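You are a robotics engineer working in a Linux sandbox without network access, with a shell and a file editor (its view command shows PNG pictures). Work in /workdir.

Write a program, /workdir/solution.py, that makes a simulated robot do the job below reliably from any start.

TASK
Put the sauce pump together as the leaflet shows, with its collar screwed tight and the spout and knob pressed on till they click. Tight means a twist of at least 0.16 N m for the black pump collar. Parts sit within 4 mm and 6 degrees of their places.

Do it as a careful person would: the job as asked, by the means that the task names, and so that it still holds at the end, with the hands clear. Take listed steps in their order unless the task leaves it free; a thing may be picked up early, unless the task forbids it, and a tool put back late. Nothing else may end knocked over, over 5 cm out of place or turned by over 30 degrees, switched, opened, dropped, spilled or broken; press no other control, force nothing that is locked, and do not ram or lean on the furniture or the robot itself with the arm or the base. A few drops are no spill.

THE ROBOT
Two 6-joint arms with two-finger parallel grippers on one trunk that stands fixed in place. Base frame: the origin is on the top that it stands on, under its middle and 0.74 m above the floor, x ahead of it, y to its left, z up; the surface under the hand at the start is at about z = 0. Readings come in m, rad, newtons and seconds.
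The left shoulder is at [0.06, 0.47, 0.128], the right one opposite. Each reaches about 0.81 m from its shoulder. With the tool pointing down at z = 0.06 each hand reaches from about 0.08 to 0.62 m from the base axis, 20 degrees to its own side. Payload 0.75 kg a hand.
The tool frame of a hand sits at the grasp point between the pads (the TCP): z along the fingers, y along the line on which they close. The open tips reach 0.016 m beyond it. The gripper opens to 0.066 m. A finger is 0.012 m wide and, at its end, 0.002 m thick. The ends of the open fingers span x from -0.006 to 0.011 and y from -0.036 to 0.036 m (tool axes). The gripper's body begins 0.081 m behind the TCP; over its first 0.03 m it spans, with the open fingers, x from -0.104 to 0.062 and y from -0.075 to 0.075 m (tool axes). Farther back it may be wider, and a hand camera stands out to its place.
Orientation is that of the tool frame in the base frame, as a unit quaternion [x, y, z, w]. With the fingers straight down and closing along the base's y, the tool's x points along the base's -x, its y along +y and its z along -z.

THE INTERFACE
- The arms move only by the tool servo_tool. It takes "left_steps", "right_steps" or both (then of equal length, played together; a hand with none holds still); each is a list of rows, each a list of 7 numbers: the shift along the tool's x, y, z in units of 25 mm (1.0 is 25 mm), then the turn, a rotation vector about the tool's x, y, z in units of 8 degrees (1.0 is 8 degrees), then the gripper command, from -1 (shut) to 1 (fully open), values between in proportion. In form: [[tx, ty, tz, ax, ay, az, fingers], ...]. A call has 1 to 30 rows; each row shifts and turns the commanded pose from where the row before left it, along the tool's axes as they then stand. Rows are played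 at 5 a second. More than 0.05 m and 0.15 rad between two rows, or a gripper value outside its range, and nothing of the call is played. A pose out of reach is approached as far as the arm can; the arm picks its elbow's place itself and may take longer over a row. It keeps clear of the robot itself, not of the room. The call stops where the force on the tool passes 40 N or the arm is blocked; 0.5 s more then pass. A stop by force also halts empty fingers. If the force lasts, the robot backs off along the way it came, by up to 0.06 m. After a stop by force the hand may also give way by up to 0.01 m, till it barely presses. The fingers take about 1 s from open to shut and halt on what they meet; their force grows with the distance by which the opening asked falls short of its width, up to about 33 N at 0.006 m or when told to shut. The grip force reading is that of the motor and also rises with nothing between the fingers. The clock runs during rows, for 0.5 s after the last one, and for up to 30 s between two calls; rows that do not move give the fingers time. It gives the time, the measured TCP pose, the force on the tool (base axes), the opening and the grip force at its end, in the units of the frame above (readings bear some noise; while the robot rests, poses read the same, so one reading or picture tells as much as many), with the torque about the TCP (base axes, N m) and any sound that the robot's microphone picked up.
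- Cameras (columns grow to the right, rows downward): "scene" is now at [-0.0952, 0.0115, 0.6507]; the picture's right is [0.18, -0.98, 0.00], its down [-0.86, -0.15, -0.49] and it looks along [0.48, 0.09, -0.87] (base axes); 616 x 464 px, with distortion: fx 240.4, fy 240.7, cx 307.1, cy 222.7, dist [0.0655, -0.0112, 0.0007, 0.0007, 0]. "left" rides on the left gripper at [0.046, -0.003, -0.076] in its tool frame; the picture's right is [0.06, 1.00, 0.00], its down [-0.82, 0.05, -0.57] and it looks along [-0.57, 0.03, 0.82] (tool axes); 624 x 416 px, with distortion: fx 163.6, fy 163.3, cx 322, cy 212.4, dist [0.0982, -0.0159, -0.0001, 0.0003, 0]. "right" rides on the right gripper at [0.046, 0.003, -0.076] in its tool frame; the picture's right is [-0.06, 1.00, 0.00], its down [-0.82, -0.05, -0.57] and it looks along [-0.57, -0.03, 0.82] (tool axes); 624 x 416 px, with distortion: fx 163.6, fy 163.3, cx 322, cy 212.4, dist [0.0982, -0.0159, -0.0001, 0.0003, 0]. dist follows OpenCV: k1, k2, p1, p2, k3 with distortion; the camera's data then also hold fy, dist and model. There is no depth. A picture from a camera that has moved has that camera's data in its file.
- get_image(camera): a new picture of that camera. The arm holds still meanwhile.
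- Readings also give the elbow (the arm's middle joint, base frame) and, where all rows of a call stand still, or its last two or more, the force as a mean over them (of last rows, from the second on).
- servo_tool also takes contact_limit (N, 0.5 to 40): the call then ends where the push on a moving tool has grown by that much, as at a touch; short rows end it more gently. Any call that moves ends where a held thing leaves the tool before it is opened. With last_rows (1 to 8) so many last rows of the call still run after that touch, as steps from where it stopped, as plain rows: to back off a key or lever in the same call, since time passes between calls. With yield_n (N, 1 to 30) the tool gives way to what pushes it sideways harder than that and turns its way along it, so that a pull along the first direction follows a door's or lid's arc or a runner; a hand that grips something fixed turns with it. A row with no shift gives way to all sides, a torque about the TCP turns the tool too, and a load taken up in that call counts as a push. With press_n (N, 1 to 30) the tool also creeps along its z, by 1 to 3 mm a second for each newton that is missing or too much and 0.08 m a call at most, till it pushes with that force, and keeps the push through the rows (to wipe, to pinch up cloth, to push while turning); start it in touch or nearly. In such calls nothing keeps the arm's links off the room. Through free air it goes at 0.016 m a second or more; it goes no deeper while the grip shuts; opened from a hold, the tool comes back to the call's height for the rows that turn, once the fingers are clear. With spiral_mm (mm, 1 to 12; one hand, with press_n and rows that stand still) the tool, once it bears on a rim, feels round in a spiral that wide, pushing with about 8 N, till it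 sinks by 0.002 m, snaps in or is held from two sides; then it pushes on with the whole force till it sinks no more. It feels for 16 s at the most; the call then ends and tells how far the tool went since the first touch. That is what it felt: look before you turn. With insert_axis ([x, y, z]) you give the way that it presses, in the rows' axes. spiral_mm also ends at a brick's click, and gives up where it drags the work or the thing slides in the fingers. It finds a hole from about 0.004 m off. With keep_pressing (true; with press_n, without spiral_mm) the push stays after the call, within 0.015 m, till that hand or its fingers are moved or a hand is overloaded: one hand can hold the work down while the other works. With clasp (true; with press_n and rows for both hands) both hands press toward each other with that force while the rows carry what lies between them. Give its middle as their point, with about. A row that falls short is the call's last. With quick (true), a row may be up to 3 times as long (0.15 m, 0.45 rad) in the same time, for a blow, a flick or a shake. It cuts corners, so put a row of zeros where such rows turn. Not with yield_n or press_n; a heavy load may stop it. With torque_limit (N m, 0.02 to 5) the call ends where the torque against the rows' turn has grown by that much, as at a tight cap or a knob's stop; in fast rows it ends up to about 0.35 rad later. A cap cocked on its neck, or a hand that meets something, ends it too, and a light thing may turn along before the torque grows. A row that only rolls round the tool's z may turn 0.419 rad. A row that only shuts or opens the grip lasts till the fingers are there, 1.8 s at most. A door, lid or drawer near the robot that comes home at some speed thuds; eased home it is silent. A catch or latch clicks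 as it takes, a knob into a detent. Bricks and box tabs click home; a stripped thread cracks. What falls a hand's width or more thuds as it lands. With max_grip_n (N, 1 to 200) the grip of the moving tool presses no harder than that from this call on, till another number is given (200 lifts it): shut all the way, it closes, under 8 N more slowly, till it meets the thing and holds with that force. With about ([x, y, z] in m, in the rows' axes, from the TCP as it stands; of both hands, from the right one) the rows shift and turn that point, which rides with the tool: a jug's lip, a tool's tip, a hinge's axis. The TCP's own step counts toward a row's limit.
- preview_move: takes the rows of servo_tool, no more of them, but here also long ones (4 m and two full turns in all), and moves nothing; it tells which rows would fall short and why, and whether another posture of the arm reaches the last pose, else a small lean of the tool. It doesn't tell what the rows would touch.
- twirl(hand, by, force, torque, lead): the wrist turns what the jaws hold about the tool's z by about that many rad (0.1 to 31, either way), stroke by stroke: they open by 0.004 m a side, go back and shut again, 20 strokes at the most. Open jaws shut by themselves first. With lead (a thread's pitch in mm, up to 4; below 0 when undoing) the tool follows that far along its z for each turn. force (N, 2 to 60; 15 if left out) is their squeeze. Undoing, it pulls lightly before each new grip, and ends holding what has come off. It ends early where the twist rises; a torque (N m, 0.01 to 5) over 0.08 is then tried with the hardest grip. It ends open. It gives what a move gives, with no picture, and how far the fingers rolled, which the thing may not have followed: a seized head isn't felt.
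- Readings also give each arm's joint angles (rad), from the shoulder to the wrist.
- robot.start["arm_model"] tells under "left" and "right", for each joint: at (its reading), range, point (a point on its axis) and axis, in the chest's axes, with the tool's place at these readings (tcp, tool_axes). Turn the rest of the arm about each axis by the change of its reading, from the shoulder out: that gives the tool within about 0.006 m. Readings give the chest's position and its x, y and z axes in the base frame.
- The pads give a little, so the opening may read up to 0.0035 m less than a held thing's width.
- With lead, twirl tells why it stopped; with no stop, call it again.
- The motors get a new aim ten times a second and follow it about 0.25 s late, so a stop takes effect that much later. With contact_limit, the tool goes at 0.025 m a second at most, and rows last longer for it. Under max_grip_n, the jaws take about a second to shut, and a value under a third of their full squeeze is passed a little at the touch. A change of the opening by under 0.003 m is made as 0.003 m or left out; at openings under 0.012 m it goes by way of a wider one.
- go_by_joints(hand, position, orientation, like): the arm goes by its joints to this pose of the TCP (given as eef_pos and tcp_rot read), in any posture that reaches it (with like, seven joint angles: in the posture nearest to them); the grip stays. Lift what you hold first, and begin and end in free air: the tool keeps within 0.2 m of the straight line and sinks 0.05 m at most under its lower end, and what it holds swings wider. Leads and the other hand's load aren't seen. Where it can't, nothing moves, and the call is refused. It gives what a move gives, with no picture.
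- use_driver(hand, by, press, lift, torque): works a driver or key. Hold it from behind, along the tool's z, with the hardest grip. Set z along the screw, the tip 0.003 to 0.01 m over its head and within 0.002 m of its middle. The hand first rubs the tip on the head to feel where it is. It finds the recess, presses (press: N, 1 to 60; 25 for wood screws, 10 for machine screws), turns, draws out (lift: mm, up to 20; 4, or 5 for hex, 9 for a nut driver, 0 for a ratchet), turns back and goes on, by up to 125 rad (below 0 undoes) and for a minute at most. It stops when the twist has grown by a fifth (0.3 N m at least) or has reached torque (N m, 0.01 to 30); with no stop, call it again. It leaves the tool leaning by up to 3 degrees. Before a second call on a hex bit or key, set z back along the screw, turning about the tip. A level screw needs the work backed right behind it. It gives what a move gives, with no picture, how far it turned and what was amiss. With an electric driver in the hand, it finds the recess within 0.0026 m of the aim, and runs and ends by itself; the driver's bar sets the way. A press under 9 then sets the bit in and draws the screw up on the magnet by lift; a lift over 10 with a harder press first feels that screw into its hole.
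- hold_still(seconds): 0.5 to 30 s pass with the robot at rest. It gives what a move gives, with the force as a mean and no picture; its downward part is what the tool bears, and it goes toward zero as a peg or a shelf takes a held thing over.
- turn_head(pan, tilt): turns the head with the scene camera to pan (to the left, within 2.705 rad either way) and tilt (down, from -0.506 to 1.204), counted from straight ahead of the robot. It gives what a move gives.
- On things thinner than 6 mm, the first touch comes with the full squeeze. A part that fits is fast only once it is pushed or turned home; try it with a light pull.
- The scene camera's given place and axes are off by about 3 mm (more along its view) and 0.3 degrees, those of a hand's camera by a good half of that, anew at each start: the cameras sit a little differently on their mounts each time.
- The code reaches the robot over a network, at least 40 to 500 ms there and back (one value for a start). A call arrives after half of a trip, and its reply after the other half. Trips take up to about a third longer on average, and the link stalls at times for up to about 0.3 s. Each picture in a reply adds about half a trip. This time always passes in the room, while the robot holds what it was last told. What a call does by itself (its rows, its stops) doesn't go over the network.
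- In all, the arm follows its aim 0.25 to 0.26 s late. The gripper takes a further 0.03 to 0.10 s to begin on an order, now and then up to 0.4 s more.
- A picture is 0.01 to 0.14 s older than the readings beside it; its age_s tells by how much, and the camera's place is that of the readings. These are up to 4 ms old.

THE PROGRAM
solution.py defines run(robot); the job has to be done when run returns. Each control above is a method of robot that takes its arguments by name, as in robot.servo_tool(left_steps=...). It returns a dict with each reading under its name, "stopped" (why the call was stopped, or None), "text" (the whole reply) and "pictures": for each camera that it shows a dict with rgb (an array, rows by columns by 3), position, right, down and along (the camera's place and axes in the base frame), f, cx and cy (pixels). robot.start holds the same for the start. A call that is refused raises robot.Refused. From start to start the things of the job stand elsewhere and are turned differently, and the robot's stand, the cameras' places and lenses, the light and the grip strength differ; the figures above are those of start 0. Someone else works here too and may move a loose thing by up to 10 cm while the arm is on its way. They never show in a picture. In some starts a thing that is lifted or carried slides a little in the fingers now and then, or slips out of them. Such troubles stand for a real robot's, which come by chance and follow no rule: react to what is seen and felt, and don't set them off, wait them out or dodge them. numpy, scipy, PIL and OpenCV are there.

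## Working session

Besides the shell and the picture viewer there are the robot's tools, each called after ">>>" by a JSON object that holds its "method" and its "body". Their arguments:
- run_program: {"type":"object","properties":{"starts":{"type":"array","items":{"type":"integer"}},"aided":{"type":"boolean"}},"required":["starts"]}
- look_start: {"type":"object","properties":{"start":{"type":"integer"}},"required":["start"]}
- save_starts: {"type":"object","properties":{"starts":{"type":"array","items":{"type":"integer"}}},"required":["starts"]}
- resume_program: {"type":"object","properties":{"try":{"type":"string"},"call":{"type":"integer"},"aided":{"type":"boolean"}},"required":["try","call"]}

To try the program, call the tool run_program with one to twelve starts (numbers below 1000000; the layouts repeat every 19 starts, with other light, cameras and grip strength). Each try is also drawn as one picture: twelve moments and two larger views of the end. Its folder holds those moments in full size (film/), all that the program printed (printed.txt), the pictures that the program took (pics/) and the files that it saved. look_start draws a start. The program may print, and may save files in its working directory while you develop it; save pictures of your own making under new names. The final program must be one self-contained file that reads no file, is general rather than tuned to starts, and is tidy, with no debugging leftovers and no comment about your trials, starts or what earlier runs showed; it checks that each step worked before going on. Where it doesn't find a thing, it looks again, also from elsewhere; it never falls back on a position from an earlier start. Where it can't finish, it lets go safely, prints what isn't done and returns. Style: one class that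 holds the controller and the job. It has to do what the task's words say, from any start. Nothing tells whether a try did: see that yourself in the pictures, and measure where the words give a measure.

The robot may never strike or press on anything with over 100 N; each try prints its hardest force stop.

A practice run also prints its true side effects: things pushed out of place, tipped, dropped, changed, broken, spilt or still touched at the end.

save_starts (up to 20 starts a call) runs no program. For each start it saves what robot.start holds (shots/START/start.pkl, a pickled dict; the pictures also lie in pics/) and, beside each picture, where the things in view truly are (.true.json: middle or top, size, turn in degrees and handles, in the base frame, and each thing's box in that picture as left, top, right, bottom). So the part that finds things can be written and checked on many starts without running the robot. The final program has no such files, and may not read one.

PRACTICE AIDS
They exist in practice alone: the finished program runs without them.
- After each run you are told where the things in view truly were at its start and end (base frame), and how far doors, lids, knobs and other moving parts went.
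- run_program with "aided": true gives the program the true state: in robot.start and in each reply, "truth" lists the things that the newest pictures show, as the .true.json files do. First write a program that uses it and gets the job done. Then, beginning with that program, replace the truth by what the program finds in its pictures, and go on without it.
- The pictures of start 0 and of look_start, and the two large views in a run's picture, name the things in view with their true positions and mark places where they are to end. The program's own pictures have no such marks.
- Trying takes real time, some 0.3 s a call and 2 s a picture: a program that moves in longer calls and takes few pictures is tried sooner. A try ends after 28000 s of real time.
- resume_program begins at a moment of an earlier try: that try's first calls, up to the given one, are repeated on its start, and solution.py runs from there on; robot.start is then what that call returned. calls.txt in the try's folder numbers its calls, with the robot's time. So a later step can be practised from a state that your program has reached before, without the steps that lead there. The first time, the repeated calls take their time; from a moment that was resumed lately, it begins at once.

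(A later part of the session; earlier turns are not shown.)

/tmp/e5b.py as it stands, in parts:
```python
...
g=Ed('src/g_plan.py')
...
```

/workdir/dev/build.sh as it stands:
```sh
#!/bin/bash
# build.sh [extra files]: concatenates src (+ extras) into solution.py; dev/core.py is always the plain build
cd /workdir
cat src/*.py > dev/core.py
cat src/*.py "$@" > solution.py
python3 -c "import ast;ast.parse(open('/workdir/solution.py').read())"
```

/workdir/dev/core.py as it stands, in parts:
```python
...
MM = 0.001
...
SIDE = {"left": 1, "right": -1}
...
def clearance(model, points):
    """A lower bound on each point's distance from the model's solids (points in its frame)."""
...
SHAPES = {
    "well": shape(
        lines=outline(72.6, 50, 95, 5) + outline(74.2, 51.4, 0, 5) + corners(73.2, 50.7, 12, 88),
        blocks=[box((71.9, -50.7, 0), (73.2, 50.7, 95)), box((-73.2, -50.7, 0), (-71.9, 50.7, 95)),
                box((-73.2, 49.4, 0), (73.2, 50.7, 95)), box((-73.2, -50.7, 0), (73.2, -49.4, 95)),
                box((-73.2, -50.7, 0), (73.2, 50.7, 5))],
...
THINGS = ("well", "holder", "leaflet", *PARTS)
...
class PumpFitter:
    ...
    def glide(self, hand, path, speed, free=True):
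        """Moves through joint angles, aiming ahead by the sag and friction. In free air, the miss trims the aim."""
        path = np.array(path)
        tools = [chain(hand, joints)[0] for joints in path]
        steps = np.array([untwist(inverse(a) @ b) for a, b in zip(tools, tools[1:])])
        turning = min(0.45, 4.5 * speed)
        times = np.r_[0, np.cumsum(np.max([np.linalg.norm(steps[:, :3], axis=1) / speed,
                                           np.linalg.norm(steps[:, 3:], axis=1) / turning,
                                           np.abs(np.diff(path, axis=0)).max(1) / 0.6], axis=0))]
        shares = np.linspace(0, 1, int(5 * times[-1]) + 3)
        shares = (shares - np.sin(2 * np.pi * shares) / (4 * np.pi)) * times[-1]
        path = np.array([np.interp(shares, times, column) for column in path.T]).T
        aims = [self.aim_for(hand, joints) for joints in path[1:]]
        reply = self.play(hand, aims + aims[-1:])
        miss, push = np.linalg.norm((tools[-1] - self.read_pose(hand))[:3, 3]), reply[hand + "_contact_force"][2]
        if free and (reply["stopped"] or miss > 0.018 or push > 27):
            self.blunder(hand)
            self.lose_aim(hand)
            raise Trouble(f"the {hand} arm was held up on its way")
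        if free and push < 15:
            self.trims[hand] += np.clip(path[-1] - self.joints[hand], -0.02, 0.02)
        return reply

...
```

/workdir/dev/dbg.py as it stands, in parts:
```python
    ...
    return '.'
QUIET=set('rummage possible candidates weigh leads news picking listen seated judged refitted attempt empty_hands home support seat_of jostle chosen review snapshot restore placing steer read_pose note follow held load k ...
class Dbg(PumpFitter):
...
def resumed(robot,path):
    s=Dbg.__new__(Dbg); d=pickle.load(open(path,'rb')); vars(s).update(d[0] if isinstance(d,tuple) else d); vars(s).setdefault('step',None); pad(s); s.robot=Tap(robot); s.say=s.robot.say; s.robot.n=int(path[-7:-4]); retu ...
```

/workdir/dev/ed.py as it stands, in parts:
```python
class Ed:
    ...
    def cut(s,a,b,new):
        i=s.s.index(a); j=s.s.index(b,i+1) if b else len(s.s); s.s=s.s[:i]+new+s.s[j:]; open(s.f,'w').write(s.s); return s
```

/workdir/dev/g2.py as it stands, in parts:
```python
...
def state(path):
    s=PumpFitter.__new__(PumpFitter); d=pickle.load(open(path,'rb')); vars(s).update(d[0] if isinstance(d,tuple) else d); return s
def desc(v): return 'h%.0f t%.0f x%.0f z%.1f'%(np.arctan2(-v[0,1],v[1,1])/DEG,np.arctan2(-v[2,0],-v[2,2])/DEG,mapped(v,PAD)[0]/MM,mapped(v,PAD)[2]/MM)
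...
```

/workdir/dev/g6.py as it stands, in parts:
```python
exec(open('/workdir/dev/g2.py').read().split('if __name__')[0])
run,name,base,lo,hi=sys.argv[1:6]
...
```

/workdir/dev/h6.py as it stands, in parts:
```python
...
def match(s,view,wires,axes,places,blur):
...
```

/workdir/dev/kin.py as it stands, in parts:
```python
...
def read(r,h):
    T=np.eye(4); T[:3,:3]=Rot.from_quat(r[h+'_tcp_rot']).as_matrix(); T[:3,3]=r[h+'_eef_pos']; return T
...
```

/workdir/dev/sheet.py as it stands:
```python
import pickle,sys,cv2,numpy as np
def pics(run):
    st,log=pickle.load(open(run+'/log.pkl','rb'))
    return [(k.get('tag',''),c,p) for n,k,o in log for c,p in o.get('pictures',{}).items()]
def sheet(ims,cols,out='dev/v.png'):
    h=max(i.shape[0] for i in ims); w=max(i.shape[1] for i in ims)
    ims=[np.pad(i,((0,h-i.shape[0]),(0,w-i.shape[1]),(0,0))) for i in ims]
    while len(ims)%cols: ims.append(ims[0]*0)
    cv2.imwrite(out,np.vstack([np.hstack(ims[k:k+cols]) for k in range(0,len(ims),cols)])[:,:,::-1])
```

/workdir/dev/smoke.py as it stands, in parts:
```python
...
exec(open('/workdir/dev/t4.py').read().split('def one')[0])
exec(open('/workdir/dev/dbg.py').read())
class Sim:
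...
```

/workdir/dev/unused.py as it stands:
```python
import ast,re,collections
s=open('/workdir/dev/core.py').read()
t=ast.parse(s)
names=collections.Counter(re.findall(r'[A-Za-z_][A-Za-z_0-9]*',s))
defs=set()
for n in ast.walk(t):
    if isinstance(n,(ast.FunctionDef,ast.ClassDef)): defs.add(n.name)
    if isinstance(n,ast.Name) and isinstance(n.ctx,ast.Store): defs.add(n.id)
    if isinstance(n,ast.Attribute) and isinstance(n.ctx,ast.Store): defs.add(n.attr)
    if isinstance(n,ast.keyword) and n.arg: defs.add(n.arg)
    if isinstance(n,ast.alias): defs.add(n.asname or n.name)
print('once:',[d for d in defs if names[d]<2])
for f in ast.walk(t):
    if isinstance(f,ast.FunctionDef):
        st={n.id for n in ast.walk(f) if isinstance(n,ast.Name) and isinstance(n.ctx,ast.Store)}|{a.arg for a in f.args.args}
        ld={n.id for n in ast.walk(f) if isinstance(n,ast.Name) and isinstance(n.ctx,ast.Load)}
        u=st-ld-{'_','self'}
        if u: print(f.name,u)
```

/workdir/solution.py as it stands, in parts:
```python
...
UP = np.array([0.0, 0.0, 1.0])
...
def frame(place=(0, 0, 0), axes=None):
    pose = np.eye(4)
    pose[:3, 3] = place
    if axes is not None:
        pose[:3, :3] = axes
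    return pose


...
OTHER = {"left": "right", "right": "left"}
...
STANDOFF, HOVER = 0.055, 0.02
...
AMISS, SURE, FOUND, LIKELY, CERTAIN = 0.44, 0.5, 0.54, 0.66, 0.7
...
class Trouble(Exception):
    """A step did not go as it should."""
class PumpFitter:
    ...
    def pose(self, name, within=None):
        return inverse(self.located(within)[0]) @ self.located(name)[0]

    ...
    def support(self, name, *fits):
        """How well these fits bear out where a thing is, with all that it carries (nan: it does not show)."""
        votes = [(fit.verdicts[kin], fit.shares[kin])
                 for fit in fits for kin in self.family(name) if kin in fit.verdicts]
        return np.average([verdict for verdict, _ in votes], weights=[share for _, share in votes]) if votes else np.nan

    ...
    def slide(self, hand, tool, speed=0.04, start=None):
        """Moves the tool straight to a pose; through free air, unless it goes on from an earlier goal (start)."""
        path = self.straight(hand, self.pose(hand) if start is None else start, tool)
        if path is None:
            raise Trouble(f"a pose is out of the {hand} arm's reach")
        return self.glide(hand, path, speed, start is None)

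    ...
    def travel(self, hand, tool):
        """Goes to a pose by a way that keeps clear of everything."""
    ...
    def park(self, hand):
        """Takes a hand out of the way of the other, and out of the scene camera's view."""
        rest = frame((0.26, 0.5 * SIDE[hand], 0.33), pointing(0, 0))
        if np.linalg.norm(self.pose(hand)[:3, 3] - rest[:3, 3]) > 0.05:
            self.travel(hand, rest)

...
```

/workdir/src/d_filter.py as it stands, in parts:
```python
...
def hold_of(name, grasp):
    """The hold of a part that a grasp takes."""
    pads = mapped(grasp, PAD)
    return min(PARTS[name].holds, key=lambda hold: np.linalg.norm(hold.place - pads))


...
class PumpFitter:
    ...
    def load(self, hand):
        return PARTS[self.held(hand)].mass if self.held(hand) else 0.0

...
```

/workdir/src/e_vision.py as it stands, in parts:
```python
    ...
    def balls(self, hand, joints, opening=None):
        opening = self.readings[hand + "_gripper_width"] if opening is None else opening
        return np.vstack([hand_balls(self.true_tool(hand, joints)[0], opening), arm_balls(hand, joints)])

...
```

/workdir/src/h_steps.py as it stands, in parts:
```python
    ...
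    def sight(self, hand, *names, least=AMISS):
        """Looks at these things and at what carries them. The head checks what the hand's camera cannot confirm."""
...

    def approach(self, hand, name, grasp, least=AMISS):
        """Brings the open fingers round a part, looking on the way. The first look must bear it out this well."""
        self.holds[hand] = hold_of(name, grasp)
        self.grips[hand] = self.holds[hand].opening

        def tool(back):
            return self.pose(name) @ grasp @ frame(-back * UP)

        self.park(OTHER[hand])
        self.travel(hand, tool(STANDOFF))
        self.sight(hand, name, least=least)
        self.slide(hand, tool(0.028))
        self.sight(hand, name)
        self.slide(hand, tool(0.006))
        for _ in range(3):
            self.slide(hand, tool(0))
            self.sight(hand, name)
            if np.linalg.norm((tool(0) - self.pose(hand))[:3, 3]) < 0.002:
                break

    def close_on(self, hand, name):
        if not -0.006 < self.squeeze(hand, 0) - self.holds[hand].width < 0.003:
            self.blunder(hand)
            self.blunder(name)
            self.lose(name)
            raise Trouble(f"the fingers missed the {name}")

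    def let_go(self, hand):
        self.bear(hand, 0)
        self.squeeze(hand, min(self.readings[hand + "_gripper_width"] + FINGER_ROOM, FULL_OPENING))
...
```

```bash
cd /workdir; cat > dev/s3.py <<'EOF'
import glob,re,numpy as np
rows=[]
for f in sorted(glob.glob('runs/0[234]*_start*/log.txt')):
    ctx={}
    for l in open(f):
        m=re.match(r' *(\d+) +(\d+) ( *) (\S+)',l)
        if not m: continue
        d=len(m[3]); w=m[4]
        if w=='glide':
            e=np.array(re.search(r'err \[(.*?)\]',l)[1].split(),float); F=np.array(re.search(r'F \[(.*?)\]',l)[1].split(),float)
            rows.append((np.linalg.norm(e),e[2],F[2],ctx.get(d-1),l.split()[4],l.split()[5],f.split('/')[1],m[1]))
        elif w not in('=','look','push','>>','in','on','!!','bear','squeeze'): ctx[d]=' '.join(l.split()[2:5])[:26]
a=np.array([r[:3] for r in rows]); print(len(rows),np.percentile(a,[50,90,99,99.9],axis=0).round(1),(a[:,2]>15).mean())
for r in [r for r in sorted(rows,key=lambda r:-r[2]) if r[6]!='044_start13'][:25]: print('%.1f %.1f %.1f'%r[:3],*r[3:])
EOF
python3 dev/s3.py; ls runs/044_start6 | grep state | tr '\n' ' '; grep -v "None stops so far" runs/044_start6/log.txt | grep -n "SPOILT\|!!" | head -30
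```

```text
6979 [[ 1.7  0.1  2. ]
 [ 3.7  1.8  4.1]
 [ 7.4  4.3  6.5]
 [10.8  8.1 26.7]] 0.0031523140851124802
5.6 3.6 33.1 approach right spout z 19.1 037_start1 489
5.7 3.6 28.8 approach right spout z 19.2 037_start1 487
3.9 3.7 22.5 approach right body z 28.1 031_start65 56
5.1 3.5 22.3 approach right body z 27.3 031_start65 74
3.8 2.0 20.6 approach left plunger z 51.4 044_start9 342
0.8 0.6 17.5 approach right spout z 20.3 043_start1 344
5.6 3.7 17.4 approach right spout z 19.6 037_start1 485
5.0 3.8 16.7 approach right body z 27.5 031_start65 72
10.5 9.9 16.4 approach right spout z 55.6 037_start3 399
1.3 1.0 15.7 approach right spout z 18.6 042_start3 402
3.6 3.5 15.6 approach right body z 27.9 031_start65 54
4.0 2.3 15.5 approach left plunger z 51.7 044_start9 340
4.2 2.5 15.4 approach left plunger z 52.1 044_start9 338
6.9 5.2 13.5 approach right body z 34.0 031_start65 87
1.5 1.5 13.1 approach right spout z 18.8 042_start0 263
2.0 1.3 12.8 approach right spout z 18.7 042_start3 452
4.8 4.4 12.6 approach right body z 28.0 031_start65 70
5.1 1.9 12.0 approach right spout z 19.1 042_start10 228
1.7 0.7 11.8 approach right plunger z 16.7 043_start7 182
4.8 2.2 11.7 approach right spout z 19.4 042_start10 230
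2.1 1.6 11.6 approach left spout z 20.0 042_start7 333
1.3 1.0 10.9 approach right spout z 18.7 042_start3 400
0.8 0.5 10.4 approach right spout z 20.5 043_start1 210
1.9 1.3 10.3 approach left spout z 20.0 042_start7 329
0.7 -0.5 10.3 approach right spout z 17.7 043_start17 276
state000.pkl state002.pkl state006.pkl state009.pkl state011.pkl state013.pkl state015.pkl state016.pkl state018.pkl state020.pkl state022.pkl state023.pkl state024.pkl state033.pkl state035.pkl state038.pkl state039.pkl state040.pkl state042.pkl state043.pkl state046.pkl state048.pkl state057.pkl state059.pkl state096.pkl state100.pkl state101.pkl state109.pkl state111.pkl state114.pkl state115.pkl state116.pkl state117.pkl state118.pkl state120.pkl state122.pkl state131.pkl state133.pkl state160.pkl state164.pkl state165.pkl state174.pkl state176.pkl state179.pkl state180.pkl state181.pkl state182.pkl state183.pkl state185.pkl state187.pkl state189.pkl state191.pkl state193.pkl state194.pkl state195.pkl state197.pkl state199.pkl state201.pkl state204.pkl state207.pkl state209.pkl state210.pkl state211.pkl state213.pkl state215.pkl state217.pkl state219.pkl state222.pkl state225.pkl state226.pkl state227.pkl state229.pkl state231.pkl state233.pkl state235.pkl state237.pkl state239.pkl state240.pkl state241.pkl state243.pkl state245.pkl state246.pkl state248.pkl state250.pkl state252.pkl state254.pkl state255.pkl state256.pkl state258.pkl state260.pkl state262.pkl state264.pkl state266.pkl state268.pkl state269.pkl state270.pkl state272.pkl state274.pkl state276.pkl state278.pkl state281.pkl state284.pkl state285.pkl state286.pkl state288.pkl state290.pkl state292.pkl state294.pkl state296.pkl state298.pkl state299.pkl state300.pkl state302.pkl state304.pkl state306.pkl state309.pkl state312.pkl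 state314.pkl state315.pkl 130: 38   107       SPOILT body [([0.172, 0.285, 0.057], 0)]
131: 38   107      !! travel Trouble('dropped on purpose')
132: 38   107     !! lower Trouble('dropped on purpose')
133: 38   107    !! deliver Trouble('dropped on purpose')
134: 38   107   !! fit Trouble('dropped on purpose')
309:114   328       SPOILT lid [([0.262, -0.052, 0.012], 0)]
310:114   328      !! travel Trouble('dropped on purpose')
311:114   328     !! lower Trouble('dropped on purpose')
312:114   328    !! deliver Trouble('dropped on purpose')
313:114   328   !! fit Trouble('dropped on purpose')
463:179   507       SPOILT plunger [([0.438, -0.08, 0.011], 88)]
464:179   507      !! travel Trouble('dropped on purpose')
465:179   507     !! lower Trouble('dropped on purpose')
466:179   507    !! deliver Trouble('dropped on purpose')
467:179   507   !! fit Trouble('dropped on purpose')
536:193   608   !! fit Trouble('neither hand can take the plunger to its place')
605:209   758   !! fit Trouble('neither hand can take the plunger to its place')
674:225   898   !! fit Trouble('neither hand can take the plunger to its place')
743:239  1027   !! fit Trouble('neither hand can take the plunger to its place')
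814:254  1160   !! fit Trouble('neither hand can take the plunger to its place')
883:268  1298   !! fit Trouble('neither hand can take the plunger to its place')
952:284  1438   !! fit Trouble('neither hand can take the plunger to its place')
1021:298  1576   !! fit Trouble('neither hand can take the plunger to its place')
1090:314  1720   !! fit Trouble('neither hand can take the plunger to its place')
```

```bash
cd /workdir; sed -i 's/push > 27):/push > 25):/; s/if free and push < 15:/if free and push < 10:/' src/f_motion.py; sed -i "s/^QUIET=set('rummage /QUIET=set('blundered rummage /" dev/dbg.py; cat src/*.py > dev/core.py
python3 - <<'EOF'
import re
s=open('/workdir/dev/g2.py').read()
s=s.replace("else d); return s","else d); vars(s).setdefault('blunders',{n:[] for n in (*SIDE,*THINGS)}); return s")
open('/workdir/dev/g2.py','w').write(s)
s=open('/workdir/dev/dbg.py').read()
s=s.replace("vars(s).setdefault('step',None);","vars(s).setdefault('step',None); vars(s).setdefault('blunders',{n:[] for n in (*SIDE,*THINGS)});")
open('/workdir/dev/dbg.py','w').write(s)
EOF
grep -v "None stops so far" runs/044_start6/log.txt | sed -n 500,537p | cut -c1-220; python3 dev/ol.py runs/044_start6 191
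```

```text
187   547     travel right [320.0 -187.6 178.5 y0 l180.0]
188   565      glide right z 179.7 err [0.5 0.3 0.9] 0.4 F [6.5 5.9 0.7] w 66.0 T 0.02
189   565     look right well:0.84 holder:0.88 leaflet:0.78 lid:0.84 collar:0.88 spout:0.83 knob:0.60 | err 
189   565     ranked . plunger {merit=0.7268 pose=[442.3 -145.7 9.6 y-179 l89.7] shown=.} {merit=0.6953 pose=[444.3 -6.1 10.7 y-3 l90.9] shown=.} {pose=[390.6 53.5 44.3 y-80 l83.1] shown=. merit=0.5591}
189   565     = ranked {merit=0.7342 pose=[442.1 -145.4 9.7 y-179 l89.6] shown=.} {merit=0.7256 pose=[438.8 -6.9 10.6 y2 l91.1] shown=.} {merit=0.6034 pose=[427.5 -214.8 10.4 y174 l91.9] shown=.} 3.1s
189   565     vantage . .
189   565     = vantage . 0.1s
189   565     park left
189   565     travel right [291.6 -151.9 178.8 y0 l180.0]
190   582      glide right z 179.2 err [ 1.1 -1.   0.3] 0.3 F [-3.8 -5.9 -2.6] w 66.0 T 0.03
191   582     look right well:0.82 holder:0.89 leaflet:0.88 lid:0.84 collar:0.88 spout:0.84 knob:0.56 | err 
191   582     ranked . plunger {merit=0.7342 pose=[442.1 -145.4 9.7 y-179 l89.6] shown=.} {merit=0.7256 pose=[438.8 -6.9 10.6 y2 l91.1] shown=.} {merit=0.6034 pose=[427.5 -214.8 10.4 y174 l91.9] shown=.}
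191   582     = ranked {merit=0.7316 pose=[439.8 -6.1 10.8 y1 l91.8] shown=.} {merit=0.6948 pose=[446.2 -145.0 8.1 y-175 l86.8] shown=.} {merit=0.5829 pose=[430.3 -214.3 8.7 y177 l88.8] shown=.} 4.4s
191   582     vantage . .
191   582     = vantage . 0.2s
191   582     park left
191   582     travel right [457.9 -16.2 174.4 y-105 l157.1]
192   608      glide right z 175.7 err [-0.8  3.2  1. ] 0.5 F [-8.6 -8.4 -3.1] w 66.0 T 0.08
193   608     look right well:0.89 holder:0.89 leaflet:0.64 body:0.81 lid:0.83 collar:0.91 spout:0.87 knob:0.59 | err 
193   608     ranked . plunger {merit=0.7316 pose=[439.8 -6.1 10.8 y1 l91.8] shown=.} {merit=0.6948 pose=[446.2 -145.0 8.1 y-175 l86.8] shown=.} {merit=0.5829 pose=[430.3 -214.3 8.7 y177 l88.8] shown=.}
193   608     = ranked {merit=0.7627 pose=[439.9 -145.3 11.3 y180 l90.6] shown=.} {merit=0.7529 pose=[437.8 -6.5 11.0 y1 l90.0] shown=.} {merit=0.6572 pose=[460.3 -141.0 6.4 y-166 l85.0] shown=.} 4.1s
193   608    ground plunger
193   608    goals plunger
193   608     plan plunger .
193   608     = plan {cost=inf} 4.4s
193   608     stopovers plunger [0.0 0.0 0.0 y0 l0.0]
193   608     = stopovers . 0.0s
193   608     plan plunger .
193   608     = plan {cost=inf} 5.9s
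193   608     stopovers plunger [0.0 0.0 9.5 y0 l88.0]
193   608     = stopovers . 0.3s
193   608    = goals . 45.1s
193   608    plan plunger .
193   608    = plan {cost=inf} 14.7s
193   608    lose plunger
193   608     doubt plunger
193   608   !! fit Trouble('neither hand can take the plunger to its place')
193   608   back_off
```

View /workdir/dev/v.png

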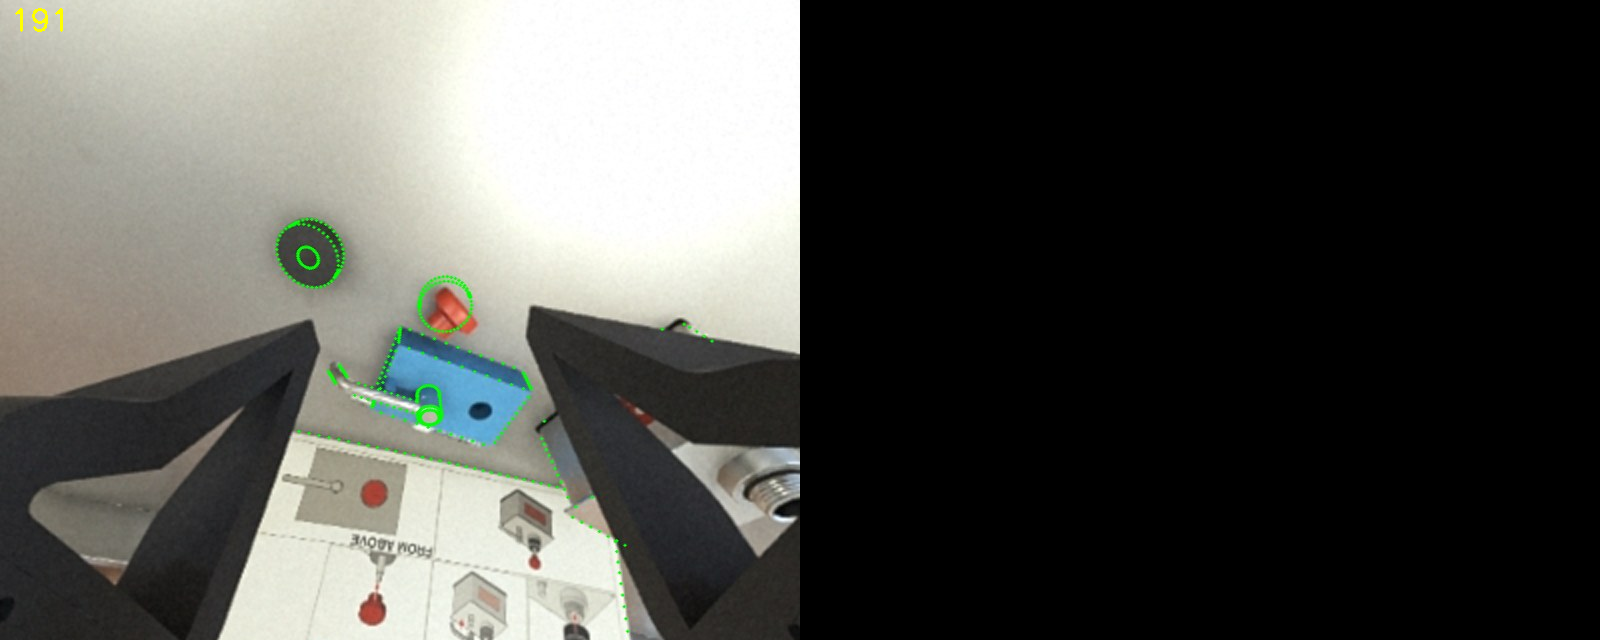

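```bash
cd /workdir; cat dev/ol.py; grep -v "None stops so far" runs/044_start6/log.txt | grep "= ranked" | tail -3 | cut -c1-230; tail -1 runs/044_start6/log.txt; ls runs/044_start6/pics | sed -n 1,200p | grep "^19"
```

```text
import sys,cv2,numpy as np
sys.path.insert(0,'/workdir/dev')
from sheet import sheet as tile
run=sys.argv[1]; ims=[]
for n in sys.argv[2:]:
    im=cv2.imread('%s/o%03d.jpg'%(run,int(n)))[:,:,::-1].copy(); im=im[40:680,224:1024].copy() if im.shape[0]==832 else cv2.resize(im,(800,640)); cv2.putText(im,n,(10,30),0,1,(255,255,0),2); ims.append(im)
tile(ims,2,'/workdir/dev/v.png')
309  1670     = ranked {merit=0.8414 pose=[445.9 -5.9 9.4 y-2 l90.8] shown=.} {merit=0.8214 pose=[439.0 -145.6 10.3 y179 l90.3] shown=.} {merit=0.6535 pose=[463.4 -137.3 11.1 y-164 l85.3] shown=.} 5.1s
312  1697     = ranked {merit=0.8355 pose=[441.8 -6.4 10.0 y-0 l90.7] shown=.} {merit=0.8334 pose=[440.5 -145.7 10.2 y180 l90.1] shown=.} {pose=[446.0 -2.8 38.0 y-173 l102.6] shown=. merit=0.7244} 6.8s
314  1720     = ranked {merit=0.8379 pose=[438.8 -145.8 10.5 y178 l90.4] shown=.} {merit=0.821 pose=[439.9 -6.8 10.3 y0 l90.2] shown=.} {pose=[433.4 11.4 18.4 y69 l98.0] shown=. merit=0.7223} 7.9s
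316  1756  END [('well', [0.338, 0.099, 0.048], 171.0, 0), ('body', [0.339, 0.1, 0.069], -9.0, 0), ('lid', [0.339, 0.099, 0.1], -9.0, 0), ('plunger', [0.438, -0.08, 0.011], 2.0, 88), ('collar', [0.334, -0.218, 0.01], -145.0, 0), ('spout', [0.395, -0.133, 0.05], -86.0, 1), ('knob', [0.329, -0.11, 0.02], -127.0, 98)]
190_scene.json
190_scene.png
193_left.json
193_left.png
195_left.json
195_left.png
198_left.json
198_left.png
```

```bash
cd /workdir; awk 'length>120{print FILENAME": "FNR}' src/*.py; python3 dev/unused.py; dev/build.sh dev/tools.py dev/dbg.py dev/x8.py
```

```text
once: ['optimize', 'keepdims', 'return_index', 'like', '__init__', 'orientation', 'borderValue', 'return_inverse', 'initial', 'atol']
```

>>> {"method": "run_program", "body": {"starts": [9,12,13], "aided": true}}

```text
start 9: the program ran to its end; ended at 990 s after 306 calls; force stops 0; side effects: none; picture: runs/045_start9/film.png
truly, at the start (base frame, m): steel sauce well middle [0.069, -0.277, 0.048], turned -1.0 degrees; pump body middle [-0.05, -0.223, 0.057], turned -98.0 degrees; pump lid middle [0.323, -0.109, 0.012], turned 78.0 degrees; pump plunger middle [0.127, 0.171, 0.078], turned 72.0 degrees; black pump collar middle [0.026, 0.162, 0.01], turned -154.0 degrees; pump spout middle [0.155, 0.254, 0.05], turned 72.0 degrees; red pump knob middle [0.207, -0.025, 0.014], turned 32.0 degrees
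truly, at the end (base frame, m): steel sauce well middle [0.069, -0.277, 0.048], turned -1.0 degrees; pump body middle [0.068, -0.277, 0.069], turned 179.0 degrees; pump lid middle [0.068, -0.276, 0.1], turned 178.0 degrees; pump plunger middle [-0.27, 0.274, 0.011], turned -9.0 degrees; black pump collar middle [0.025, 0.161, 0.01], turned -154.0 degrees; pump spout middle [0.155, 0.254, 0.05], turned 72.0 degrees; red pump knob middle [0.207, -0.025, 0.014], turned 32.0 degrees; leaflet middle [-0.223, -0.053, 0.133], turned 90.0 degrees; pump parts holder middle [0.137, 0.199, 0.026], turned 72.0 degrees
dropped body at [-44.3 -228.9 29.2 y-98 l1.1] share 0.06 [([-0.051, -0.239, 0.057], 0)]
Setback: dropped on purpose
Setback: the fingers missed the lid
dropped lid at [387.3 -127.0 42.2 y89 l1.9] share 0.11 [([0.389, -0.129, 0.012], 0)]
Setback: dropped on purpose
  lid took 3
dropped plunger at [131.2 162.8 62.5 y72 l0.5] share 0.06 [([-0.278, 0.275, 0.011], 88)]
Setback: dropped on purpose
Setback: the fingers missed the plunger
Setback: the right arm was held up on its way
Setback: the right arm was held up on its way
Setback: the right arm was held up on its way
Setback: the right arm was held up on its way
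Setback: the right arm was held up on its way
Setback: the right arm was held up on its way
Setback: the right arm was held up on its way
Setback: the right arm was held up on its way
Setback: the right arm was held up on its way
Not done: plunger, collar, tightening, spout, knob

start 12: the program ran to its end; ended at 1710 s after 653 calls; force stops 0; side effects: none; picture: runs/045_start12/film.png
truly, at the start (base frame, m): steel sauce well middle [0.314, 0.105, 0.048], turned 74.0 degrees; pump body middle [0.463, 0.215, 0.057], turned -74.0 degrees; pump lid middle [0.267, 0.344, 0.012], turned 110.0 degrees; pump plunger middle [0.326, -0.087, 0.078], turned -71.0 degrees; black pump collar middle [0.239, -0.24, 0.01], turned 114.0 degrees; pump spout middle [0.354, -0.169, 0.05], turned -71.0 degrees; red pump knob middle [0.129, 0.035, 0.014], turned 146.0 degrees; pump parts holder middle [0.336, -0.115, 0.026], turned -71.0 degrees; leaflet middle [0.624, 0.035, 0.133], turned -89.0 degrees
truly, at the end (base frame, m): steel sauce well middle [0.314, 0.105, 0.048], turned 74.0 degrees; pump body middle [0.314, 0.104, 0.069], turned -108.0 degrees; pump lid middle [0.314, 0.105, 0.1], turned -107.0 degrees; pump plunger middle [0.324, 0.133, 0.098], turned -42.0 degrees; black pump collar middle [0.323, 0.134, 0.122], turned -129.0 degrees; pump spout middle [0.294, 0.039, 0.128], turned -106.0 degrees; red pump knob middle [0.324, 0.133, 0.172], turned -129.0 degrees
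dropped body at [460.4 219.2 30.1 y-75 l1.2] share 0.16 [([0.452, 0.239, 0.057], 0)]
Setback: dropped on purpose
dropped lid at [268.3 340.2 47.5 y109 l0.4] share 0.05 [([0.265, 0.343, 0.012], 0)]
Setback: dropped on purpose
dropped plunger at [336.3 22.0 157.6 y-58 l0.6] share 0.54 [([0.335, 0.025, 0.17], 0)]
Setback: dropped on purpose
dropped collar at [235.9 -244.2 30.3 y-38 l0.4] share 0.03 [([0.237, -0.236, 0.01], 0)]
Setback: dropped on purpose
dropped spout at [344.1 -127.2 71.3 y-71 l0.7] share 0.06 [([0.364, -0.187, 0.026], 116)]
Setback: dropped on purpose
Setback: the fingers missed the spout
  spout took 4
Setback: the knob is not where it was expected
dropped knob at [208.9 108.9 111.1 y-28 l0.5] share 0.39 [([0.194, 0.3, 0.016], 59)]
Setback: dropped on purpose
  knob took 3
The pump is assembled.

start 13: the program ran to its end; ended at 1119 s after 310 calls; force stops 0; side effects: none; picture: runs/045_start13/film.png
truly, at the start (base frame, m): steel sauce well middle [0.208, 0.078, 0.048], turned -17.0 degrees; pump body middle [0.363, 0.017, 0.057], turned -89.0 degrees; pump lid middle [0.327, 0.342, 0.012], turned -101.0 degrees; pump plunger middle [0.487, -0.132, 0.078], turned -87.0 degrees; black pump collar middle [0.339, -0.24, 0.01], turned 165.0 degrees; pump spout middle [0.492, -0.22, 0.05], turned -87.0 degrees; red pump knob middle [0.167, -0.188, 0.014], turned 48.0 degrees; end fork middle [0.23, -0.938, 0.016], turned -90.0 degrees; leaflet middle [0.59, 0.192, 0.133], turned -89.0 degrees; end fork middle [0.23, -1.043, 0.016], turned 90.0 degrees; pump parts holder middle [0.489, -0.162, 0.026], turned -87.0 degrees
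truly, at the end (base frame, m): steel sauce well middle [0.208, 0.078, 0.048], turned -17.0 degrees; pump body middle [0.206, 0.079, 0.069], turned 163.0 degrees; pump lid middle [0.394, 0.152, 0.01], turned 123.0 degrees; pump plunger middle [0.487, -0.132, 0.078], turned -87.0 degrees; black pump collar middle [0.339, -0.24, 0.01], turned 165.0 degrees; pump spout middle [0.492, -0.22, 0.05], turned -87.0 degrees; red pump knob middle [0.167, -0.188, 0.014], turned 48.0 degrees
dropped body at [352.4 25.3 103.4 y-94 l2.4] share 0.25 [([0.353, 0.066, 0.057], 0)]
Setback: dropped on purpose
dropped lid at [255.2 109.9 199.4 y-177 l1.4] share 0.59 [([0.323, 0.254, 0.01], 171)]
Setback: dropped on purpose
Setback: the lid is not where it was expected
Setback: the fingers missed the lid
Setback: the fingers missed the lid
Setback: the left arm was held up on its way
Setback: the fingers missed the lid
Setback: the fingers missed the lid
Setback: the fingers missed the lid
Setback: the fingers missed the lid
Setback: the fingers missed the lid
Not done: lid, plunger, collar, tightening, spout, knob
```

```bash
cd /workdir; cp dev/solution_22tries.py solution.py
```

```text
(no output)
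```

```bash
cd /workdir; L=runs/045_start9/log.txt; grep -v "None stops so far" $L > /tmp/l; n=$(grep -n "missed the lid" /tmp/l | head -1 | cut -d: -f1); sed -n "$((n-42)),$((n+2))p" /tmp/l | cut -c1-200; echo ......; n=$(grep -n "missed the plunger" /tmp/l | head -1 | cut -d: -f1); sed -n "$((n-30)),$((n+50))p" /tmp/l | cut -c1-230
```

```text
110   310      = sits True 0.0s
110   310     let_go right
111   313      bear 0 [100.5 -275.5 115.8 y83 l172.6] F [ 1.5 -0.8 -0.9] T [0.34 0.01 0.  ] w 29.7 [('body', [0.068, -0.276, 0.069], 1), ('plunger', [0.127, 0.171, 0.078], 0)]
112   316      squeeze right 0.0507 -> 50.7 0.1
113   318      push  right z 171.9 err [ 0.3 -1.7  1.6] 0.5 F [ 0.7 -0.1 -5.2] w 50.7 T -0.01
114   318     look right well:0.87 holder:0.88 leaflet:0.87 body:0.87 lid:0.84 plunger:0.86 collar:0.90 spout:0.84 knob:0.89 | err body(0.6 0.2 1.0 -0.7 0.7)
114   318        on well body [0.1 -0.4 13.0 y180 l0.7]
114   318    sits body {base=well cost=0} 0.004
114   318    = sits False 0.0s
114   318    sits body {base=well cost=0} 0.004
114   318    = sits True 0.0s
114   318   = fit True 95.5s
114   318   fit lid
115   318    look scene well:0.90 holder:0.90 leaflet:0.83 body:0.88 lid:0.71 plunger:0.86 collar:0.90 spout:0.87 knob:0.90 | err 
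115   318    ground lid
115   318    goals lid
115   318     plan lid .
115   318     = plan {cost=0.0649 hand=right grasp=h-90 t15 x-31 z19.5} 0.3s
115   318    = goals . 0.3s
115   318    plan lid .
115   318    = plan {cost=0.0649 hand=right grasp=h-90 t15 x-31 z19.5} 0.3s
115   318    pick lid {cost=0.0649 hand=right grasp=h-90 t15 x-31 z19.5}
115   318     approach right lid [-31.0 0.7 29.7 y-90 l165.0] 0.66
115   318      park left
115   318      travel right [303.2 -136.9 82.8 y-12 l165.0]
116   326       glide right z 86.8 err [-1.   1.3  3.7] 0.4 F [0.8 0.6 3.6] w 63.6 T -0.04
117   326      look right lid:0.81 | err lid(0.8 -0.1 0.0 0.2 0.0)
118   329      glide right z 55.0 err [ 1.2 -1.1 -1.9] 0.3 F [0.3 1.1 2.3] w 63.6 T -0.02
119   329      look right lid:0.44 | err lid(-95.2 18.9 0.0 -4.8 0.0)
120   331      glide right z 35.0 err [-1.3  0.5 -0.5] 0.4 F [0.5 2.3 3.5] w 63.6 T -0.04
121   332      glide right z 29.9 err [0.1 0.2 0.2] 0.6 F [0.9 1.  2.4] w 63.6 T -0.00
122   332      look right lid:0.43 | err lid(-95.2 18.9 0.0 -4.8 0.0)
123   332      look scene well:0.89 holder:0.90 leaflet:0.82 body:0.88 lid:0.53 plunger:0.87 collar:0.90 spout:0.87 knob:0.90 | err lid(-111.1 36.9 0.0 -5.2 0.0)
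124   335      glide right z 30.1 err [ 0.4 -1.3  0.3] 0.5 F [-2.4 -5.8 -0.7] w 63.6 T 0.05
125   335      look right lid:0.46 | err lid(-111.1 36.9 0.0 -5.2 0.0)
126   337      glide right z 29.3 err [ 1.  -0.1 -0.4] 0.2 F [-3.6 -5.8  2.5] w 63.6 T -0.06
127   337      look right lid:0.48 | err lid(-111.1 36.9 0.0 -5.2 0.0)
128   341     squeeze right 0 -> 0.0 16.4
128   341     blunder right
128   341     blunder lid
128   341     lose lid
128   341      doubt lid
128   341    !! pick Trouble('the fingers missed the lid')
128   341   !! fit Trouble('the fingers missed the lid')
128   341   back_off
......
253   896     = stopovers . 0.0s
253   896     plan plunger .
253   896     = plan {cost=inf} 6.6s
253   896     stopovers plunger [0.0 0.0 9.5 y0 l88.0]
253   896     = stopovers . 0.3s
253   896    = goals . 42.7s
253   896    plan plunger .
253   896    = plan {cost=8.346 hand=right grasp=h135 t-90 x-2 z88.0} 14.8s
253   896    pick plunger {cost=8.346 hand=right grasp=h135 t-90 x-2 z88.0}
253   896     approach right plunger [-8.9 8.9 86.0 y135 l90.0] 0.63
253   896      park left
253   896       travel left [260.0 500.0 330.0 y0 l180.0]
255   936        glide left z 332.2 err [-0.3  0.2  1.9] 0.2 F [ 0.2 -1.3 -4.7] w 66.0 T 0.01
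255   936      travel right [-63.0 -106.0 58.8 y87 l134.9]
256   943       glide right z 61.0 err [ 0.3 -1.7  2.2] 0.2 F [0.3 0.6 3.3] w 21.9 T 0.02
257   943      look right leaflet:0.82 plunger:0.67 | err plunger(158.3 -390.7 -0.3 0.0 2.1)
258   945      glide right z 39.9 err [-0.1 -0.1  0.6] 0.2 F [0.5 0.1 3.7] w 21.9 T 0.06
259   945      look right leaflet:0.78 plunger:0.67 | err plunger(163.9 -371.5 0.4 0.0 2.1)
260   948      glide right z 24.6 err [ 1.  -0.6  0.2] 0.1 F [ 0.4 -7.3  1.7] w 21.9 T -0.05
261   949      glide right z 20.8 err [1.3 1.7 0.4] 0.3 F [ 2.  -6.8  3.8] w 21.9 T 0.08
262   949      look right leaflet:0.76 plunger:0.72 | err plunger(157.0 -355.6 0.8 0.0 2.0)
263   951      glide right z 21.0 err [-0.   0.2  0.4] 0.6 F [1.2 2.  1.5] w 21.9 T 0.07
264   951      look right leaflet:0.63 plunger:0.66 | err plunger(151.0 -354.9 0.9 0.0 2.2)
265   953      glide right z 20.4 err [ 4.1  1.5 -0.4] 0.2 F [  4.1 -10.9   6.7] w 21.6 T -0.11
266   953      look right leaflet:0.56 plunger:0.69 | err plunger(149.5 -353.8 0.9 0.0 2.2)
267   956     squeeze right 0 -> 0.0 24.4
267   956     blunder right
267   956     blunder plunger
267   956     lose plunger
267   956      doubt plunger
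267   956    !! pick Trouble('the fingers missed the plunger')
267   956   !! fit Trouble('the fingers missed the plunger')
267   956   back_off
267   956    let_go right
268   958     bear 0 [-110.3 -67.1 19.0 y84 l134.5] F [2.  0.2 4.3] T [-0.12  0.18  0.08] w 0.0 [('plunger', [-0.27, 0.274, 0.011], 88)]
269   960     squeeze right 0.021 -> 20.1 0.1
270   962     >> servo_tool None right hand out of reach, approached as far as the arm can: row 7 (row 7: the arm would meet the robot's body; short by 0.005 m and 0.0 rad)
270   962     push  right z 52.5 err [-12.5  -1.2  -5.6] 0.7 F [-0.4  2.7 -5.1] w 21.0 T -0.05
270   962    raise_hand right 0.06
271   963     >> servo_tool None right hand out of reach, approached as far as the arm can: row 1 (row 1: the arm would meet the robot's body; short by 0.01 m and 0.017 rad)
271   963     push  right z 52.6 err [ -1.   -0.5 -58.8] 0.5 F [ 0.4  3.7 -4.8] w 21.0 T -0.03
271   963   fit plunger
272   963    look scene well:0.84 holder:0.90 leaflet:0.42 body:0.70 lid:0.84 collar:0.90 spout:0.87 knob:0.90 | err 
272   963    doubt leaflet
272   963    find {} leaflet
272   963    hunt plunger
272   963     park left
272   963     park right
272   963      travel right [260.0 -500.0 330.0 y0 l180.0]
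272   963       regain_aim right
274   965       >> servo_tool None right hand out of reach, approached as far as the arm can: row 1 (row 1: the arm would meet the robot's body; short by 0.017 m and 0.017 rad)
274   965       blunder right
274   965      !! travel Trouble('the right arm was held up on its way')
274   965     !! park Trouble('the right arm was held up on its way')
274   965    !! hunt Trouble('the right arm was held up on its way')
274   965   !! fit Trouble('the right arm was held up on its way')
274   965   back_off
274   965    raise_hand right 0.06
275   966     >> servo_tool None right hand out of reach, approached as far as the arm can: row 1 (row 1: the arm would meet the robot's body; short by 0.01 m and 0.017 rad)
275   966     push  right z 53.8 err [ -1.   -0.4 -58.7] 0.4 F [-0.5 -2.1 -2.2] w 21.0 T -0.04
275   966   fit plunger
276   966    look scene well:0.81 holder:0.90 leaflet:0.43 body:0.70 lid:0.84 collar:0.90 spout:0.87 knob:0.90 | err 
276   966    doubt leaflet
276   966    find {} leaflet
276   966    hunt plunger
276   966     park left
276   966     park right
276   966      travel right [260.0 -500.0 330.0 y0 l180.0]
276   966       regain_aim right
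278   969       >> servo_tool None right hand out of reach, approached as far as the arm can: row 1 (row 1: the arm would meet the robot's body; short by 0.015 m and 0.052 rad)
278   969       blunder right
278   969      !! travel Trouble('the right arm was held up on its way')
278   969     !! park Trouble('the right arm was held up on its way')
278   969    !! hunt Trouble('the right arm was held up on its way')
278   969   !! fit Trouble('the right arm was held up on its way')
278   969   back_off
278   969    raise_hand right 0.06
279   969     >> servo_tool None right hand out of reach, approached as far as the arm can: row 1 (row 1: the arm would meet the robot's body; short by 0.007 m and 0.017 rad)
279   969     push  right z 53.8 err [ -0.6  -0.7 -59.2] 0.4 F [ 0.3  1.3 -2.6] w 21.0 T -0.05
279   969   fit plunger
280   969    look scene well:0.80 holder:0.90 leaflet:0.43 body:0.72 lid:0.84 collar:0.90 spout:0.87 knob:0.90 | err 
```

```bash
cd /workdir; grep -c "would meet" runs/*/log.txt | grep -v ":0"; grep -h "out of reach" runs/0[234]*/log.txt | sed 's/.*(row [0-9]*: //; s/;.*//' | sort | uniq -c
cat > dev/s4.py <<'EOF'
import glob,re,numpy as np
rows=[]
for f in sorted(glob.glob('runs/0[34]*_start*/log.txt')):
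    inap=None
    for l in open(f):
        m=re.match(r' *(\d+) +(\d+) ( *) (\S+)',l)
        if not m: continue
        d=len(m[3]); w=m[4]
        if w=='approach': inap=d;seq=[];nm=l.split()[4]; continue
        if inap is not None and d<=inap: inap=None
        if inap is not None and w=='look' and l.split()[3]!='scene':
            v=re.search(nm+r':([-\d.]+)',l); e=re.search(nm+r'\((.*?)\)',l)
            if v:
                seq.append(float(v[1])); err=np.linalg.norm(np.array(e[1].split(),float)[:2]) if e else np.nan
                if len(seq)>1: rows.append((seq[0]-seq[-1],seq[0],seq[-1],err,len(seq),nm,f.split('/')[1],m[1]))
print(len(rows),np.percentile([r[0] for r in rows],[50,90,99]))
for r in sorted(rows,key=lambda r:-r[0])[:45]: print('%.2f %.2f %.2f err %.0f'%r[:4],*r[4:])
EOF
python3 dev/s4.py
```

```text
runs/045_start9/log.txt:20
      3 joint 5 at its end (1 is at the shoulder)
      1 the arm can't take that pose from this posture
     20 the arm would meet the robot's body
1141 [0.01 0.03 0.11]
0.38 0.81 0.43 err 97 3 lid 045_start9 122
0.37 0.81 0.44 err 97 2 lid 045_start9 119
0.35 0.81 0.46 err 117 4 lid 045_start9 125
0.33 0.81 0.48 err 117 5 lid 045_start9 127
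0.14 0.77 0.63 err 35 4 body 031_start65 55
0.14 0.63 0.49 err 15 5 spout 037_start7 480
0.14 0.53 0.39 err 3 3 lid 045_start13 165
0.13 0.77 0.64 err 35 5 body 031_start65 57
0.13 0.60 0.47 err 64 5 spout 037_start17 378
0.13 0.63 0.50 err 14 3 spout 037_start7 476
0.12 0.63 0.51 err 12 4 spout 037_start7 478
0.11 0.62 0.51 err 1 3 lid 045_start13 203
0.11 0.62 0.51 err 5 5 lid 045_start13 207
0.09 0.60 0.51 err 64 4 spout 037_start17 376
0.09 0.63 0.54 err 12 2 spout 037_start7 473
0.09 0.88 0.79 err 0 2 plunger 044_start11 212
0.08 0.77 0.69 err 35 3 body 031_start65 53
0.08 0.78 0.70 err 31 5 body 031_start65 75
0.08 0.77 0.69 err 3 3 spout 037_start3 448
0.08 0.53 0.45 err 7 4 lid 045_start13 168
0.08 0.53 0.45 err 7 5 lid 045_start13 170
0.08 0.84 0.76 err 2 3 knob 031_start72 431
0.08 0.61 0.53 err 21 3 spout 037_start3 427
0.08 0.86 0.78 err 1 3 body 044_start4 50
0.07 0.78 0.71 err 30 3 body 031_start65 71
0.07 0.79 0.72 err 2 3 spout 042_start3 399
0.07 0.87 0.80 err 1 3 collar 031_start71 242
0.07 0.86 0.79 err 2 4 knob 034_start6 495
0.07 0.59 0.52 err 25 2 spout 037_start3 393
0.07 0.62 0.55 err 1 2 lid 045_start13 200
0.07 0.58 0.51 err 4 3 lid 045_start13 300
0.06 0.81 0.75 err 0 3 knob 037_start5 547
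0.06 0.79 0.73 err 2 5 spout 042_start3 403
0.06 0.53 0.47 err 6 5 lid 045_start13 143
0.06 0.48 0.42 err 172 3 plunger 037_start2 197
0.06 0.85 0.79 err 1 4 knob 032_start80 420
0.06 0.85 0.79 err 1 5 knob 032_start80 422
0.06 0.82 0.76 err 2 2 spout 043_start17 221
0.06 0.60 0.54 err 1 2 lid 044_start13 141
0.06 0.85 0.79 err 5 3 spout 045_start12 496
0.06 0.62 0.56 err 5 4 lid 045_start13 205
0.06 0.58 0.52 err 4 4 lid 045_start13 302
0.06 0.58 0.52 err 4 5 lid 045_start13 304
0.05 0.81 0.76 err 1 3 lid 032_start65 84
0.05 0.87 0.82 err 1 4 knob 032_start77 396
```

```bash
cd /workdir; cat > /tmp/t.py <<'EOF'
exec(open('/workdir/dev/g2.py').read().split("if __name__")[0])
import glob
s=state('runs/045_start9/state279.pkl')
def mast(s,hand,j,op=0.021):
    b=s.balls(hand,j,op); g=clearance(Bag(blocks=[],drums=SHAPES['stand'].drums),b[:,:3])-b[:,3]; return g.min(),int(g.argmin()),len(b)
def recs(p):
    f=open(p,'rb')
    while True:
        try: yield pickle.load(f)
        except EOFError: return
for r in recs('runs/045_start9/motor.pkl'):
    if 256<=r[0]<=281: print(r[0],r[1],np.round(mast(s,r[1],r[3])[0]/MM,1),mast(s,r[1],r[3])[1:])
s.state[:]=0
out=[]
for p in glob.glob('runs/0[34]*/motor.pkl'):
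    m=min(((mast(s,r[1],r[3],.05)[0],r[0]) for r in recs(p)),default=(1,0)); out.append((round(m[0]/MM,1),m[1],p))
print(sorted(out)[:12])
EOF
python3 /tmp/t.py
```

```text
256 right 10.2 (50, 67)
258 right 12.0 (50, 67)
260 right -2.1 (50, 67)
261 right -2.9 (49, 67)
263 right -4.2 (49, 67)
265 right -8.5 (49, 67)
267 right -8.6 (49, 67)
268 right -9.7 (49, 67)
269 right -9.9 (49, 67)
270 right -15.7 (50, 67)
271 right -15.7 (50, 67)
274 right -15.2 (50, 67)
275 right -15.3 (50, 67)
278 right -15.3 (50, 67)
279 right -15.3 (50, 67)
[(np.float64(-12.7), 302, 'runs/045_start9/motor.pkl'), (np.float64(2.3), 531, 'runs/037_start1/motor.pkl'), (np.float64(8.1), 166, 'runs/044_start4/motor.pkl'), (np.float64(9.2), 297, 'runs/044_start9/motor.pkl'), (np.float64(15.7), 151, 'runs/033_start9/motor.pkl'), (np.float64(21.3), 587, 'runs/042_start3/motor.pkl'), (np.float64(24.4), 116, 'runs/031_start65/motor.pkl'), (np.float64(25.2), 543, 'runs/037_start5/motor.pkl'), (np.float64(27.7), 244, 'runs/032_start81/motor.pkl'), (np.float64(28.2), 449, 'runs/032_start79/motor.pkl'), (np.float64(32.8), 237, 'runs/037_start2/motor.pkl'), (np.float64(33.6), 477, 'runs/037_start3/motor.pkl')]
```

```bash
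cd /workdir; cat > /tmp/e.py <<'EOF'
exec(open('/workdir/dev/ed.py').read())
Ed('src/h_steps.py').cut("    def approach(self","    def close_on(",'''    def approach(self, hand, name, grasp, least=AMISS):
        """Brings the open fingers round a part, looking on the way.
        The first look must bear the part out this well, and the later ones nearly as well as the first."""
        self.holds[hand] = hold_of(name, grasp)
        self.grips[hand] = self.holds[hand].opening
        planned = self.pose(name) @ grasp

        def tool(back):
            return self.pose(name) @ grasp @ frame(-back * UP)

        def check():
            view = self.sight(hand, name, least=least)
            if np.linalg.norm((tool(0) - planned)[:3, 3]) > 0.015:
                raise Trouble(f"the {name} lies too far from where its grasp was planned")
            return self.support(name, view)

        self.park(OTHER[hand])
        self.travel(hand, tool(STANDOFF))
        least = max(AMISS, check() - 0.15)
        self.slide(hand, tool(0.028))
        check()
        self.slide(hand, tool(0.006))
        for _ in range(3):
            self.slide(hand, tool(0))
            check()
            if np.linalg.norm((tool(0) - self.pose(hand))[:3, 3]) < 0.002:
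                break

''')
EOF
python3 /tmp/e.py; awk 'length>120{print FILENAME": "FNR}' src/*.py; dev/build.sh; cp -r src dev/src_046; wc -l solution.py; python3 -m pyflakes solution.py 2>&1 | head
```

```text
2024 solution.py
python3.13: No module named pyflakes
```

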